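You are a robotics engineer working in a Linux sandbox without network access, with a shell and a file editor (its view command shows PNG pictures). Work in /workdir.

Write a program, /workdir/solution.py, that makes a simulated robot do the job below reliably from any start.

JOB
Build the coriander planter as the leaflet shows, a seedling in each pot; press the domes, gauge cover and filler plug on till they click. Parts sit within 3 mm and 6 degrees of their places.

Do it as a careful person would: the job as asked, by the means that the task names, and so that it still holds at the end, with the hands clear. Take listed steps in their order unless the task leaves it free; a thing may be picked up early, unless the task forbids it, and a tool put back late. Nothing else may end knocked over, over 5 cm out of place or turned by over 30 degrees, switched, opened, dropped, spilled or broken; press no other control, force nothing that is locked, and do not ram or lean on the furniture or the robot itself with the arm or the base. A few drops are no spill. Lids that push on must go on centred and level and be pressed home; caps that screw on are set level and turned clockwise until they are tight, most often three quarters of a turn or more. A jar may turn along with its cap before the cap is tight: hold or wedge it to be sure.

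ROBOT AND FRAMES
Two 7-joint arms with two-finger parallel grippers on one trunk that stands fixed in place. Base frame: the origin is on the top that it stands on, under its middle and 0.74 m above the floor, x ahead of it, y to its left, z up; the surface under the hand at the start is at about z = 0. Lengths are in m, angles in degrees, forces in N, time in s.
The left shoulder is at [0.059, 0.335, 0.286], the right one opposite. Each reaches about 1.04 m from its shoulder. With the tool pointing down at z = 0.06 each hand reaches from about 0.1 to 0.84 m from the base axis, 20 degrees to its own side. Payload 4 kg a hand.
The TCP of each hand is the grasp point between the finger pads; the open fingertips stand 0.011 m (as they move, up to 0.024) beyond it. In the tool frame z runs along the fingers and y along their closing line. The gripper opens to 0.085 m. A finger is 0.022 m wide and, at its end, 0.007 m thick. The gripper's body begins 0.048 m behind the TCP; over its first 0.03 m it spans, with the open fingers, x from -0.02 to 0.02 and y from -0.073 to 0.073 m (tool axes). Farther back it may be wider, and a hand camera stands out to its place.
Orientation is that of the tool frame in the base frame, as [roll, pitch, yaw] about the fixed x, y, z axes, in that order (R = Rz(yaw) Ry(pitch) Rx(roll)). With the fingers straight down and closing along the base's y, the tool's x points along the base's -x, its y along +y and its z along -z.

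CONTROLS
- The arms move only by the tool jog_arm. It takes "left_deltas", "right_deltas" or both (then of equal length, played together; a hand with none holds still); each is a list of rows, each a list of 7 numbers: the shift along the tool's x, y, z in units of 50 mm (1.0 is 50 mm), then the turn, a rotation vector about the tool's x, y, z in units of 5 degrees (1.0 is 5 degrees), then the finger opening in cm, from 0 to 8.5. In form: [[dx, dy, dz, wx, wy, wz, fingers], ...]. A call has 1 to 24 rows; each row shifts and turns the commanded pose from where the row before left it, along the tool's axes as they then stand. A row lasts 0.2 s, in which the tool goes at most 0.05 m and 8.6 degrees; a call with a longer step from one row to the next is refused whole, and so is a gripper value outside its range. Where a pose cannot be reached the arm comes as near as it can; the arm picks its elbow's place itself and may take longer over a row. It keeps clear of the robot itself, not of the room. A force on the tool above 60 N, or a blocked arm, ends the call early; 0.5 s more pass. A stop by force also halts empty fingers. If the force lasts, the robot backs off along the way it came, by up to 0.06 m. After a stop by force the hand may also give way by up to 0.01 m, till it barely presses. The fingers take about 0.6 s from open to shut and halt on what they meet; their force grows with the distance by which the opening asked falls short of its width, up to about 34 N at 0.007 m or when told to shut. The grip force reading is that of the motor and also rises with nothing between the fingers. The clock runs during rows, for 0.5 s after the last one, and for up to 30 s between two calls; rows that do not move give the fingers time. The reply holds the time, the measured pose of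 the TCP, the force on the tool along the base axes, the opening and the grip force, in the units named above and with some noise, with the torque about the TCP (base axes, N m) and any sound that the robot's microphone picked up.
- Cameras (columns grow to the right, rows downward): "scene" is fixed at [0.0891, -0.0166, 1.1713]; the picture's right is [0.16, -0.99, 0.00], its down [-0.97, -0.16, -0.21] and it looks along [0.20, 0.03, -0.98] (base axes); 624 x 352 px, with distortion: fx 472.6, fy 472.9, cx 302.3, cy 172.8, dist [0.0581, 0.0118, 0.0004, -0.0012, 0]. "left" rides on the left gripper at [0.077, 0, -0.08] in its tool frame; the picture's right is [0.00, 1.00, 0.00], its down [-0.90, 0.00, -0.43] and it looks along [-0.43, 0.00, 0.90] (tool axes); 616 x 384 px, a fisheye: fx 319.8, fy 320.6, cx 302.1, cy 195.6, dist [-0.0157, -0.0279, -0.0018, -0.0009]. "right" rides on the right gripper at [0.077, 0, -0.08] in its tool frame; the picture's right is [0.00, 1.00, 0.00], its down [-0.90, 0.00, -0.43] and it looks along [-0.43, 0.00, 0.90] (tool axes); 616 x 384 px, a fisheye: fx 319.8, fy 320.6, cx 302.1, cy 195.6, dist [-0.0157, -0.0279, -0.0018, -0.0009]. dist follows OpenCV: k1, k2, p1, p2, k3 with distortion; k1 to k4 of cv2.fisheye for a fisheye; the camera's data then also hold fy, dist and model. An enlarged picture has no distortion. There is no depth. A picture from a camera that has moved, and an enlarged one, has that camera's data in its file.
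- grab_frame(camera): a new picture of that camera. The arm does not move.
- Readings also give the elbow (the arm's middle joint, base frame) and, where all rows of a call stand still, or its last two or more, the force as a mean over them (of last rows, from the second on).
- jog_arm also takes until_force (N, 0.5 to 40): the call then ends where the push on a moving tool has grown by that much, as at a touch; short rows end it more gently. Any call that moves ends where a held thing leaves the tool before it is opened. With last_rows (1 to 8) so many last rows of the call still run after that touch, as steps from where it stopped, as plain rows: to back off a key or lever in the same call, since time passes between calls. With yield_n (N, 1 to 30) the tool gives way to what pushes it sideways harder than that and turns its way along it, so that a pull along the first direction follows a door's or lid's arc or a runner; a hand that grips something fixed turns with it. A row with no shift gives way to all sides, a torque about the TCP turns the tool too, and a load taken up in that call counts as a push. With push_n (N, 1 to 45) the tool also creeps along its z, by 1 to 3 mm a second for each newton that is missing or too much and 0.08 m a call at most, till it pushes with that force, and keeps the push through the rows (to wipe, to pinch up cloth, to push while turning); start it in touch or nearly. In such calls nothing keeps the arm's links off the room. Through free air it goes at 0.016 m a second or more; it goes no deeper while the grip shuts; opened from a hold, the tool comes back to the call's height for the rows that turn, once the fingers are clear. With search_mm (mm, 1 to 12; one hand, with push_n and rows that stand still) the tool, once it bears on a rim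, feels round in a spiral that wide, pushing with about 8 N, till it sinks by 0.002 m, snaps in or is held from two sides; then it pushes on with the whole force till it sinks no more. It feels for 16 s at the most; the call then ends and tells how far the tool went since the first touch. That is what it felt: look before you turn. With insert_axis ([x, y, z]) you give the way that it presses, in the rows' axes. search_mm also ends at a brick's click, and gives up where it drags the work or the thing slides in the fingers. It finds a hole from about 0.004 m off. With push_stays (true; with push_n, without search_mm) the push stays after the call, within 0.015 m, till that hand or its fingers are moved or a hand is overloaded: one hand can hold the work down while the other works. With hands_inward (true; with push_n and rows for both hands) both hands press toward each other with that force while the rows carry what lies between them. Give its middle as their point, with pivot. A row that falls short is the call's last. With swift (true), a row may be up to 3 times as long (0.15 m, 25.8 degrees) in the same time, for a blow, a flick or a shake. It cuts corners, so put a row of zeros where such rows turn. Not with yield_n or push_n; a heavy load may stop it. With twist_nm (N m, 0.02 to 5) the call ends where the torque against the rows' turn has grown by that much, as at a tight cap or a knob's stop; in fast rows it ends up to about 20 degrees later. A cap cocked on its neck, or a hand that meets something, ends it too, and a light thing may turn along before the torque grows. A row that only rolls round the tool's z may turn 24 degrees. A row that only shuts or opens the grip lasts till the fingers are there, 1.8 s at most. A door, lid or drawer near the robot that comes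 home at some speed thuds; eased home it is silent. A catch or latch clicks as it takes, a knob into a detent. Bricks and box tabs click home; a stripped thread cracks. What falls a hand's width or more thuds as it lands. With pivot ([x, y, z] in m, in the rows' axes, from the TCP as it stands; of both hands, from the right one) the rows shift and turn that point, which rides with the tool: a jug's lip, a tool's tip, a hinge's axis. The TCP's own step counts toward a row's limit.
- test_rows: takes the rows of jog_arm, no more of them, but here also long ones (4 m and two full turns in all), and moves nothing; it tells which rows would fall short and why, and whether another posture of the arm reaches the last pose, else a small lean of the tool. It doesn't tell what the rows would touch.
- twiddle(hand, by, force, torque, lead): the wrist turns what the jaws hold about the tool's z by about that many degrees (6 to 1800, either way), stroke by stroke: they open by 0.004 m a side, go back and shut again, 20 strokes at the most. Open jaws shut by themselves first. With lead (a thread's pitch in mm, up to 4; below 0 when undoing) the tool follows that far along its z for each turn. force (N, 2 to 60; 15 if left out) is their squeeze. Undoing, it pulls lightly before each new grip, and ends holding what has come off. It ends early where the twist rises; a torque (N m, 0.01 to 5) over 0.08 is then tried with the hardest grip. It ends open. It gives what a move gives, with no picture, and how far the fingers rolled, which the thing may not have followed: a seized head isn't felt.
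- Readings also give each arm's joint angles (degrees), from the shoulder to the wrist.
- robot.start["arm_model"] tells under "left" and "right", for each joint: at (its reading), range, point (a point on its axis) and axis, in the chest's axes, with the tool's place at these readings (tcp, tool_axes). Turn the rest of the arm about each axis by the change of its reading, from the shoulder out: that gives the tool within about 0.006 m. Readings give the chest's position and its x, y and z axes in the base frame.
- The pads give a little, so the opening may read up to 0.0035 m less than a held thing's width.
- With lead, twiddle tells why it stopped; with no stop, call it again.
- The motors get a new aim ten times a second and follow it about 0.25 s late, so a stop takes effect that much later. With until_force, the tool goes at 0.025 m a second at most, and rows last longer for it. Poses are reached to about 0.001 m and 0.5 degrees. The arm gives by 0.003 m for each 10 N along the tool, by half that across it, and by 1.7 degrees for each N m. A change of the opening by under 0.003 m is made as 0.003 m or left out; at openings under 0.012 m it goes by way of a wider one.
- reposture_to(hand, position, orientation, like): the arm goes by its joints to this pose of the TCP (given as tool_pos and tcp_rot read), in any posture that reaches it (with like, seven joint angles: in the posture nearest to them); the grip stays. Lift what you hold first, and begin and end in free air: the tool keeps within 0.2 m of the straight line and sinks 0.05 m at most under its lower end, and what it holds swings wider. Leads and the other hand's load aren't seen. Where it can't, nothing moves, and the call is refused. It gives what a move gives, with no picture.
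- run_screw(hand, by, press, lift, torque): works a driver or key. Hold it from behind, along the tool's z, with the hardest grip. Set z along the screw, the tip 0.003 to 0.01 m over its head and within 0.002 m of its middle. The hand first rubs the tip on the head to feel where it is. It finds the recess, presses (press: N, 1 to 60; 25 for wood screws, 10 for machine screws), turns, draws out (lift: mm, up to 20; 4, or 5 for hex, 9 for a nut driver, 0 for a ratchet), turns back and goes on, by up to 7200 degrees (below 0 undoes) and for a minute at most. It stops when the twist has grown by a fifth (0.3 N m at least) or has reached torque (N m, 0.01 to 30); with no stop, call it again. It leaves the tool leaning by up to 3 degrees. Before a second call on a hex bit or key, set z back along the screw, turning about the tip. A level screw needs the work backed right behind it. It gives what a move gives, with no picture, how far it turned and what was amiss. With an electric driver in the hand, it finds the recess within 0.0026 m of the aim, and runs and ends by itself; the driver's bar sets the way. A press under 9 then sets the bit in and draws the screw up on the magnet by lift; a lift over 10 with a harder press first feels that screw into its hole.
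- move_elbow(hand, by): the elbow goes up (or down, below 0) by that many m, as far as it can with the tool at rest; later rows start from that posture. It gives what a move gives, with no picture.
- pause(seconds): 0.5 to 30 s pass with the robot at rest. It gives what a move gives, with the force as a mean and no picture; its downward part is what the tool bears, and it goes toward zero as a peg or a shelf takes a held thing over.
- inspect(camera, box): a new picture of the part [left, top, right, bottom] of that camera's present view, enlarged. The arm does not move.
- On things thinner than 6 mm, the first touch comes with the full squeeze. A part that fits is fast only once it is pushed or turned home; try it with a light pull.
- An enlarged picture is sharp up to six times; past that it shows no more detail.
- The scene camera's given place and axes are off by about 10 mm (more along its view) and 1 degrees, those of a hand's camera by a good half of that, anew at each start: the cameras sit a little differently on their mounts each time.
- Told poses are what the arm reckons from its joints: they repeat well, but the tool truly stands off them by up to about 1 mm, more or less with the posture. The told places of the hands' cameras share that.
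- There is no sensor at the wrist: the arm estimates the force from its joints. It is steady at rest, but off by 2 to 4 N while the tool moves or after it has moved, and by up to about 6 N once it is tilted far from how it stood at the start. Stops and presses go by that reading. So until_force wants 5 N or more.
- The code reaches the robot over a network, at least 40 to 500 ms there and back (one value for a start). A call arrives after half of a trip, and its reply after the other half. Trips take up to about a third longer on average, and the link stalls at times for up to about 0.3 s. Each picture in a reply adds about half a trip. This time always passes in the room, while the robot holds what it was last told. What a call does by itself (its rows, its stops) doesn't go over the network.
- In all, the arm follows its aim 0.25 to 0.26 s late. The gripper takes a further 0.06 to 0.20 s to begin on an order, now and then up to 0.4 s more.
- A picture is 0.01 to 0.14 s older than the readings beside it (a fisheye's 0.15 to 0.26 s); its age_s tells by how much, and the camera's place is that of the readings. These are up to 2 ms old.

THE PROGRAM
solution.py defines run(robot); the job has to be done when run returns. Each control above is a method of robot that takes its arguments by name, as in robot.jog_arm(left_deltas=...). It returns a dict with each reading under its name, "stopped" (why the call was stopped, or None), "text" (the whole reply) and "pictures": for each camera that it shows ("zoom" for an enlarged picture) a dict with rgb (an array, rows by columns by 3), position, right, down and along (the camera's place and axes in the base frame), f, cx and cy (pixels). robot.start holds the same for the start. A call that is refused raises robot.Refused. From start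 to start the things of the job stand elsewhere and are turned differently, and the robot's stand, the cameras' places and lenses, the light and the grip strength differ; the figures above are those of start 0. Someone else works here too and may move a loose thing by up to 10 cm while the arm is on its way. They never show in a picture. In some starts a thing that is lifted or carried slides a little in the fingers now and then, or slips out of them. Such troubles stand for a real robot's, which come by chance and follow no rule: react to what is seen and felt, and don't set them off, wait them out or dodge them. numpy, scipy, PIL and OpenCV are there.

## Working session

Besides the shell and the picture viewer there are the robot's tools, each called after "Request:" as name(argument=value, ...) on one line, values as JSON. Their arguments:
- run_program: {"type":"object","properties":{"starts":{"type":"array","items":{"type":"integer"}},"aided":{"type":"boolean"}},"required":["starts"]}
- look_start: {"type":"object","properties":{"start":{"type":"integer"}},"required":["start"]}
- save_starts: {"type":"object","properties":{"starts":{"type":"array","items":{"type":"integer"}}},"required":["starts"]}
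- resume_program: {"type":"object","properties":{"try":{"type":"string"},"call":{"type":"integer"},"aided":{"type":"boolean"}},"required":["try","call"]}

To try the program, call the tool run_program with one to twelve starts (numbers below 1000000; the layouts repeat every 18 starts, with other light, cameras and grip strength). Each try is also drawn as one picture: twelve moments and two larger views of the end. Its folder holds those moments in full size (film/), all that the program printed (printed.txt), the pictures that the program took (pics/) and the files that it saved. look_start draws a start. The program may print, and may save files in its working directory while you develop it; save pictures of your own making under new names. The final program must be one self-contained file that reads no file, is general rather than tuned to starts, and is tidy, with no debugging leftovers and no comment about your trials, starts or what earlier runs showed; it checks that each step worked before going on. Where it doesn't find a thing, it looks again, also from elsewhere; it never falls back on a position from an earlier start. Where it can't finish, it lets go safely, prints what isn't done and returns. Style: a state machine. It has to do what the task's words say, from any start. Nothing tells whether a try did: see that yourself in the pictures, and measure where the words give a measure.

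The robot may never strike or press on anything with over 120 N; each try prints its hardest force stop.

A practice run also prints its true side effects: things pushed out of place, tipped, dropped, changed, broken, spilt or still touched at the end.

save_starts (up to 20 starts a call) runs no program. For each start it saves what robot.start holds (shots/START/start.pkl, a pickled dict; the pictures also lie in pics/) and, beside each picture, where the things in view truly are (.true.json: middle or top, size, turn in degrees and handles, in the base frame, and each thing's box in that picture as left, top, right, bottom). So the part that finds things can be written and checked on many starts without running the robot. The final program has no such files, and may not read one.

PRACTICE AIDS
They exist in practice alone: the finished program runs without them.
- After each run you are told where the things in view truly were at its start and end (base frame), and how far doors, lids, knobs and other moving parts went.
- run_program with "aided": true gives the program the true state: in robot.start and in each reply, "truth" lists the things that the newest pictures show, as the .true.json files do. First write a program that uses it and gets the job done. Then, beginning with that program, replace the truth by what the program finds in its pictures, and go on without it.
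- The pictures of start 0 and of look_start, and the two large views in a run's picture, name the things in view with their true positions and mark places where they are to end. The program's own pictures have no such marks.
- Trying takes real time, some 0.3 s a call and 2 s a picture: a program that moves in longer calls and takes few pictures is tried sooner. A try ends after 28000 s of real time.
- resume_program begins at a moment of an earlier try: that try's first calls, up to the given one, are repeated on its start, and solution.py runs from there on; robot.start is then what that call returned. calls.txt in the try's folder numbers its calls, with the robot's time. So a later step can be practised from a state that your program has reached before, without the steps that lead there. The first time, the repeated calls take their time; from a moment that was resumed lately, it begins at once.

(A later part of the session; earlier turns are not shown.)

View /workdir/tmp/ends.jpg

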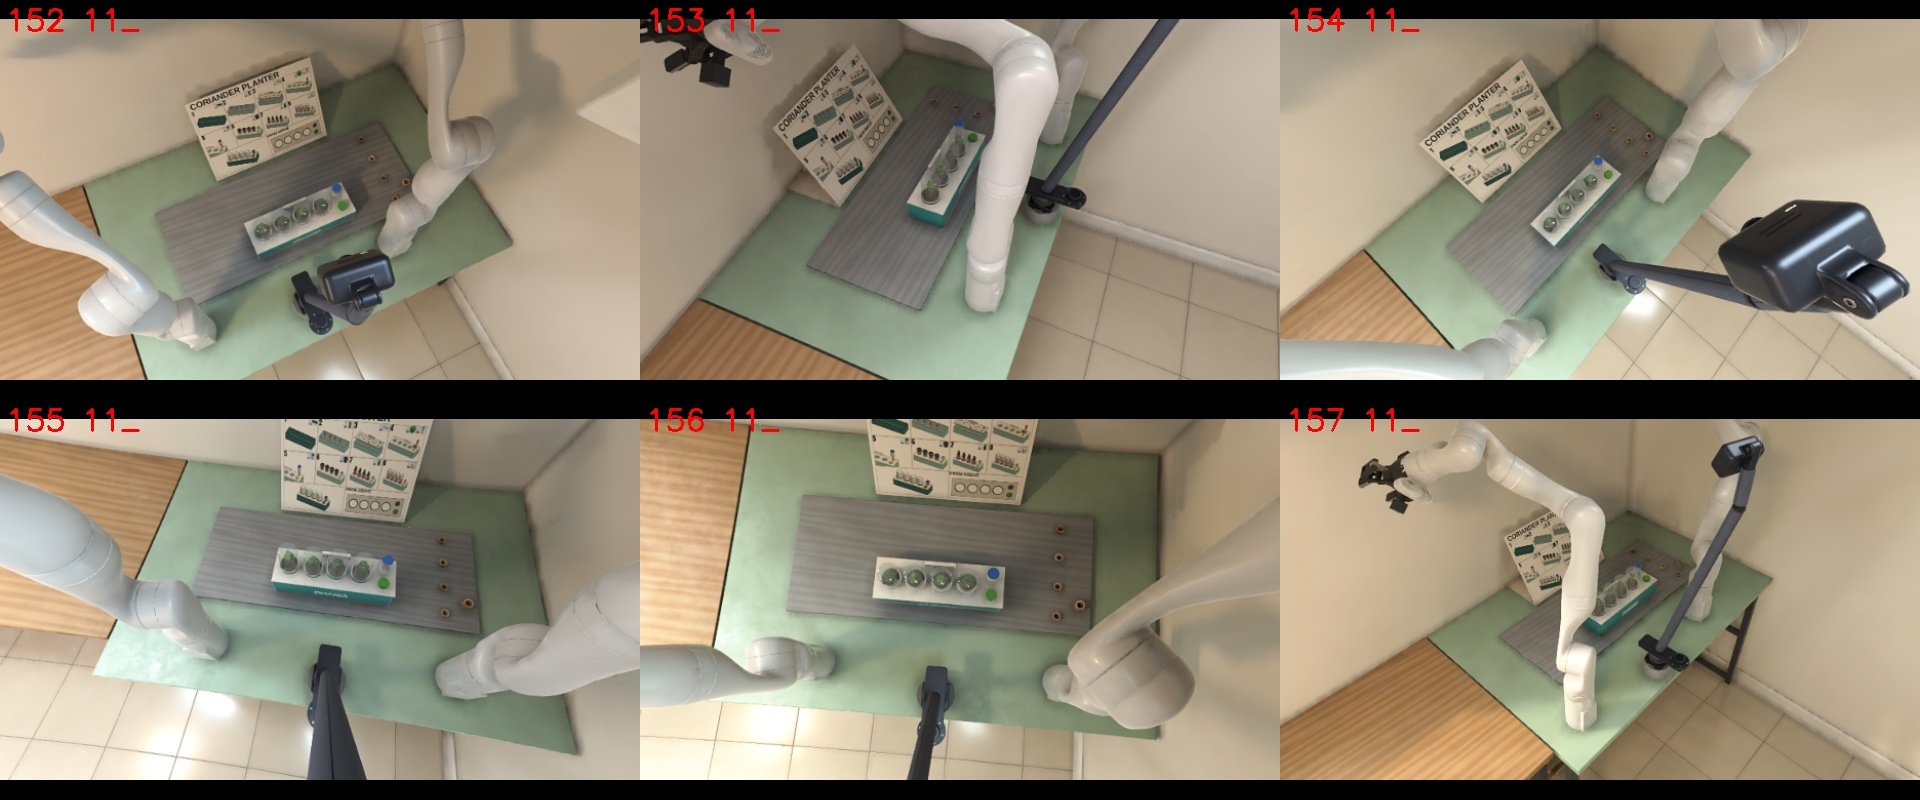

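View /workdir/tmp/last.jpg

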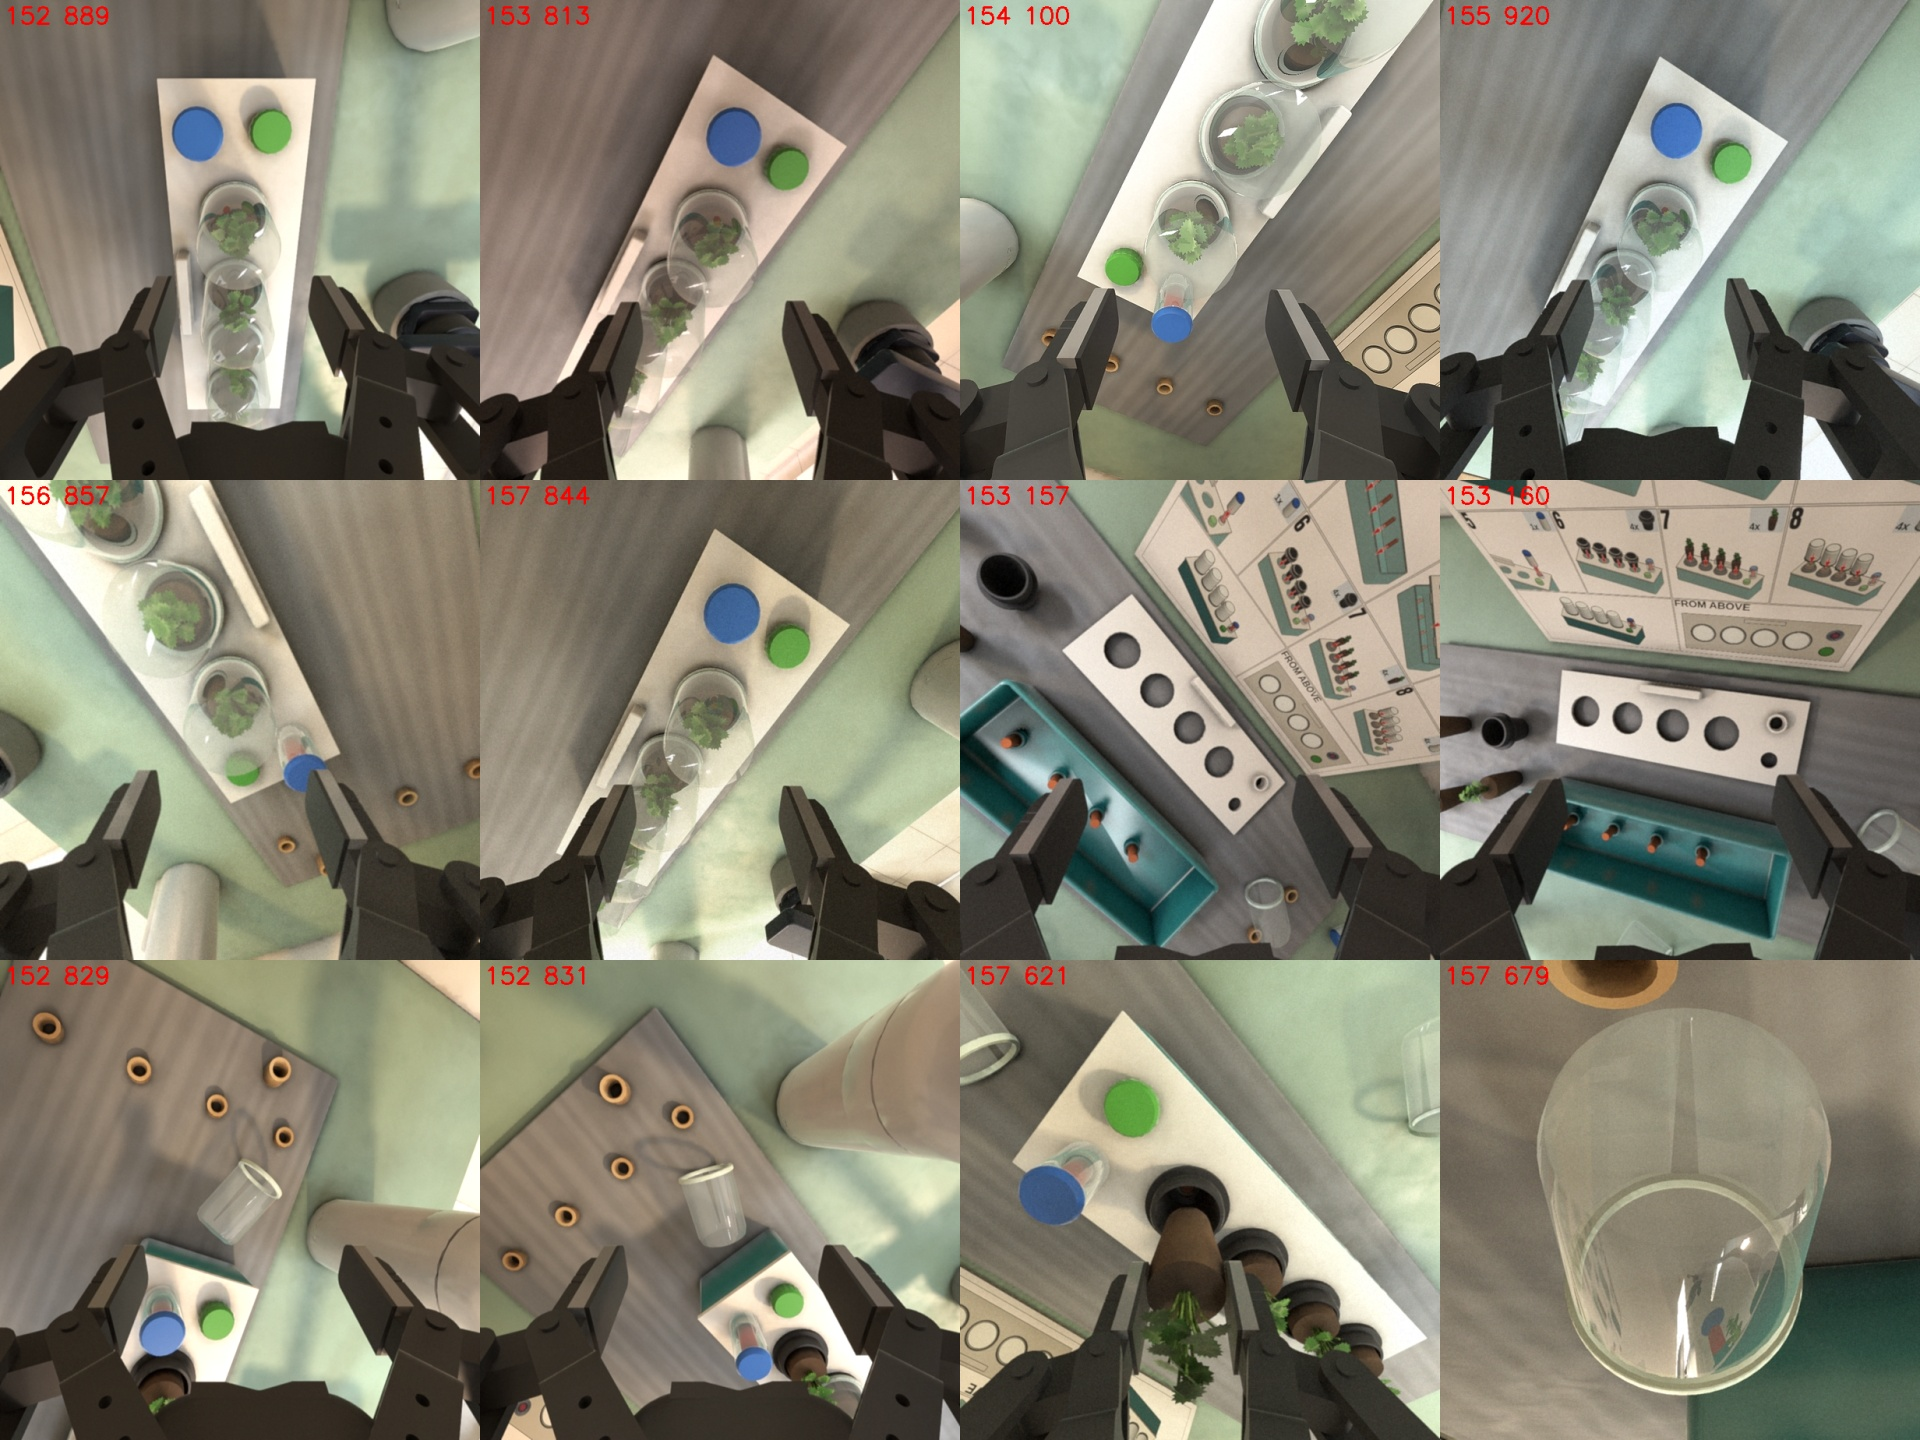

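```bash
cd /workdir && cmp solution.py runs/031_start140/solution.py && cmp solution.py runs/032_start157/solution.py && echo "identical to the tried file"; grep -nE "open\(|pickle|imwrite|truth|log\(\"|debug|TODO|trial|start [0-9]" solution.py; grep -nE "^\s*#|  # " solution.py | grep -v "\-\-\-\-"; wc -l solution.py; cat runs/03[12]_*/printed.txt | sort | uniq -c
```

```text
identical to the tried file
83:        return Pose(self.p + self.R @ other.p, 1.5 * R - 0.5 * R @ R.T @ R)  # squared up, lest rounding errors grow
413:# The angle of a lying part's axis from the vertical, and the height of its middle.
511:# These stand in the board's frame.
577:# For each colour: weights of log red, green and blue, scaled so that a clear edge against the surroundings makes a step of 1.
1086:# The room to keep round the hand, and how far the elbow may stray from its foreseen place: on an easy way, and on a tight one.
1092:# How a part may have moved in the fingers, by itself or when pushed: across and along them (mm), and round their closing line (degrees).
1157:    # What the arm takes up.
1190:    # Planning.
1315:    # Moving.
1335:        if self.load and self.load.kind is SEEDLING and self.gap < self.hold.width - 0.007:  # it hangs by its leaves
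1462:    # Holding a part.
1506:    # Looking.
1544:# In mm: the width and the fingertips' height for a hold from above; the width and the pads' height for a slanted one.
1547:# The width and the pads' height for holds nearer the ends, where there is no room for the others.
1767:    # Getting to know the table.
1831:    # Picking a part.
1971:    # Bringing it somewhere.
2100:    # Checking, and putting things right.
2182 solution.py
     18 The planter is built.
      1 carry: the left hand lost its part
      1 carry: the right arm took another posture than planned
      2 grasp: the dome is not where it was seen
      1 grasp: the fingers missed the pot
      1 grasp: the gauge cover is not where it was seen
      1 grasp: the hand met something on its way to the gauge cover
      1 grasp: the right hand lost its part
      1 insert: the dome does not go in
      1 reach: the left arm finds no way to the wick
      1 reach: the right arm finds no way to the wick
      1 reach: the right arm took another posture than plannedgrep: warning: stray \ before -
grep: warning: stray \ before -
grep: warning: stray \ before -
```

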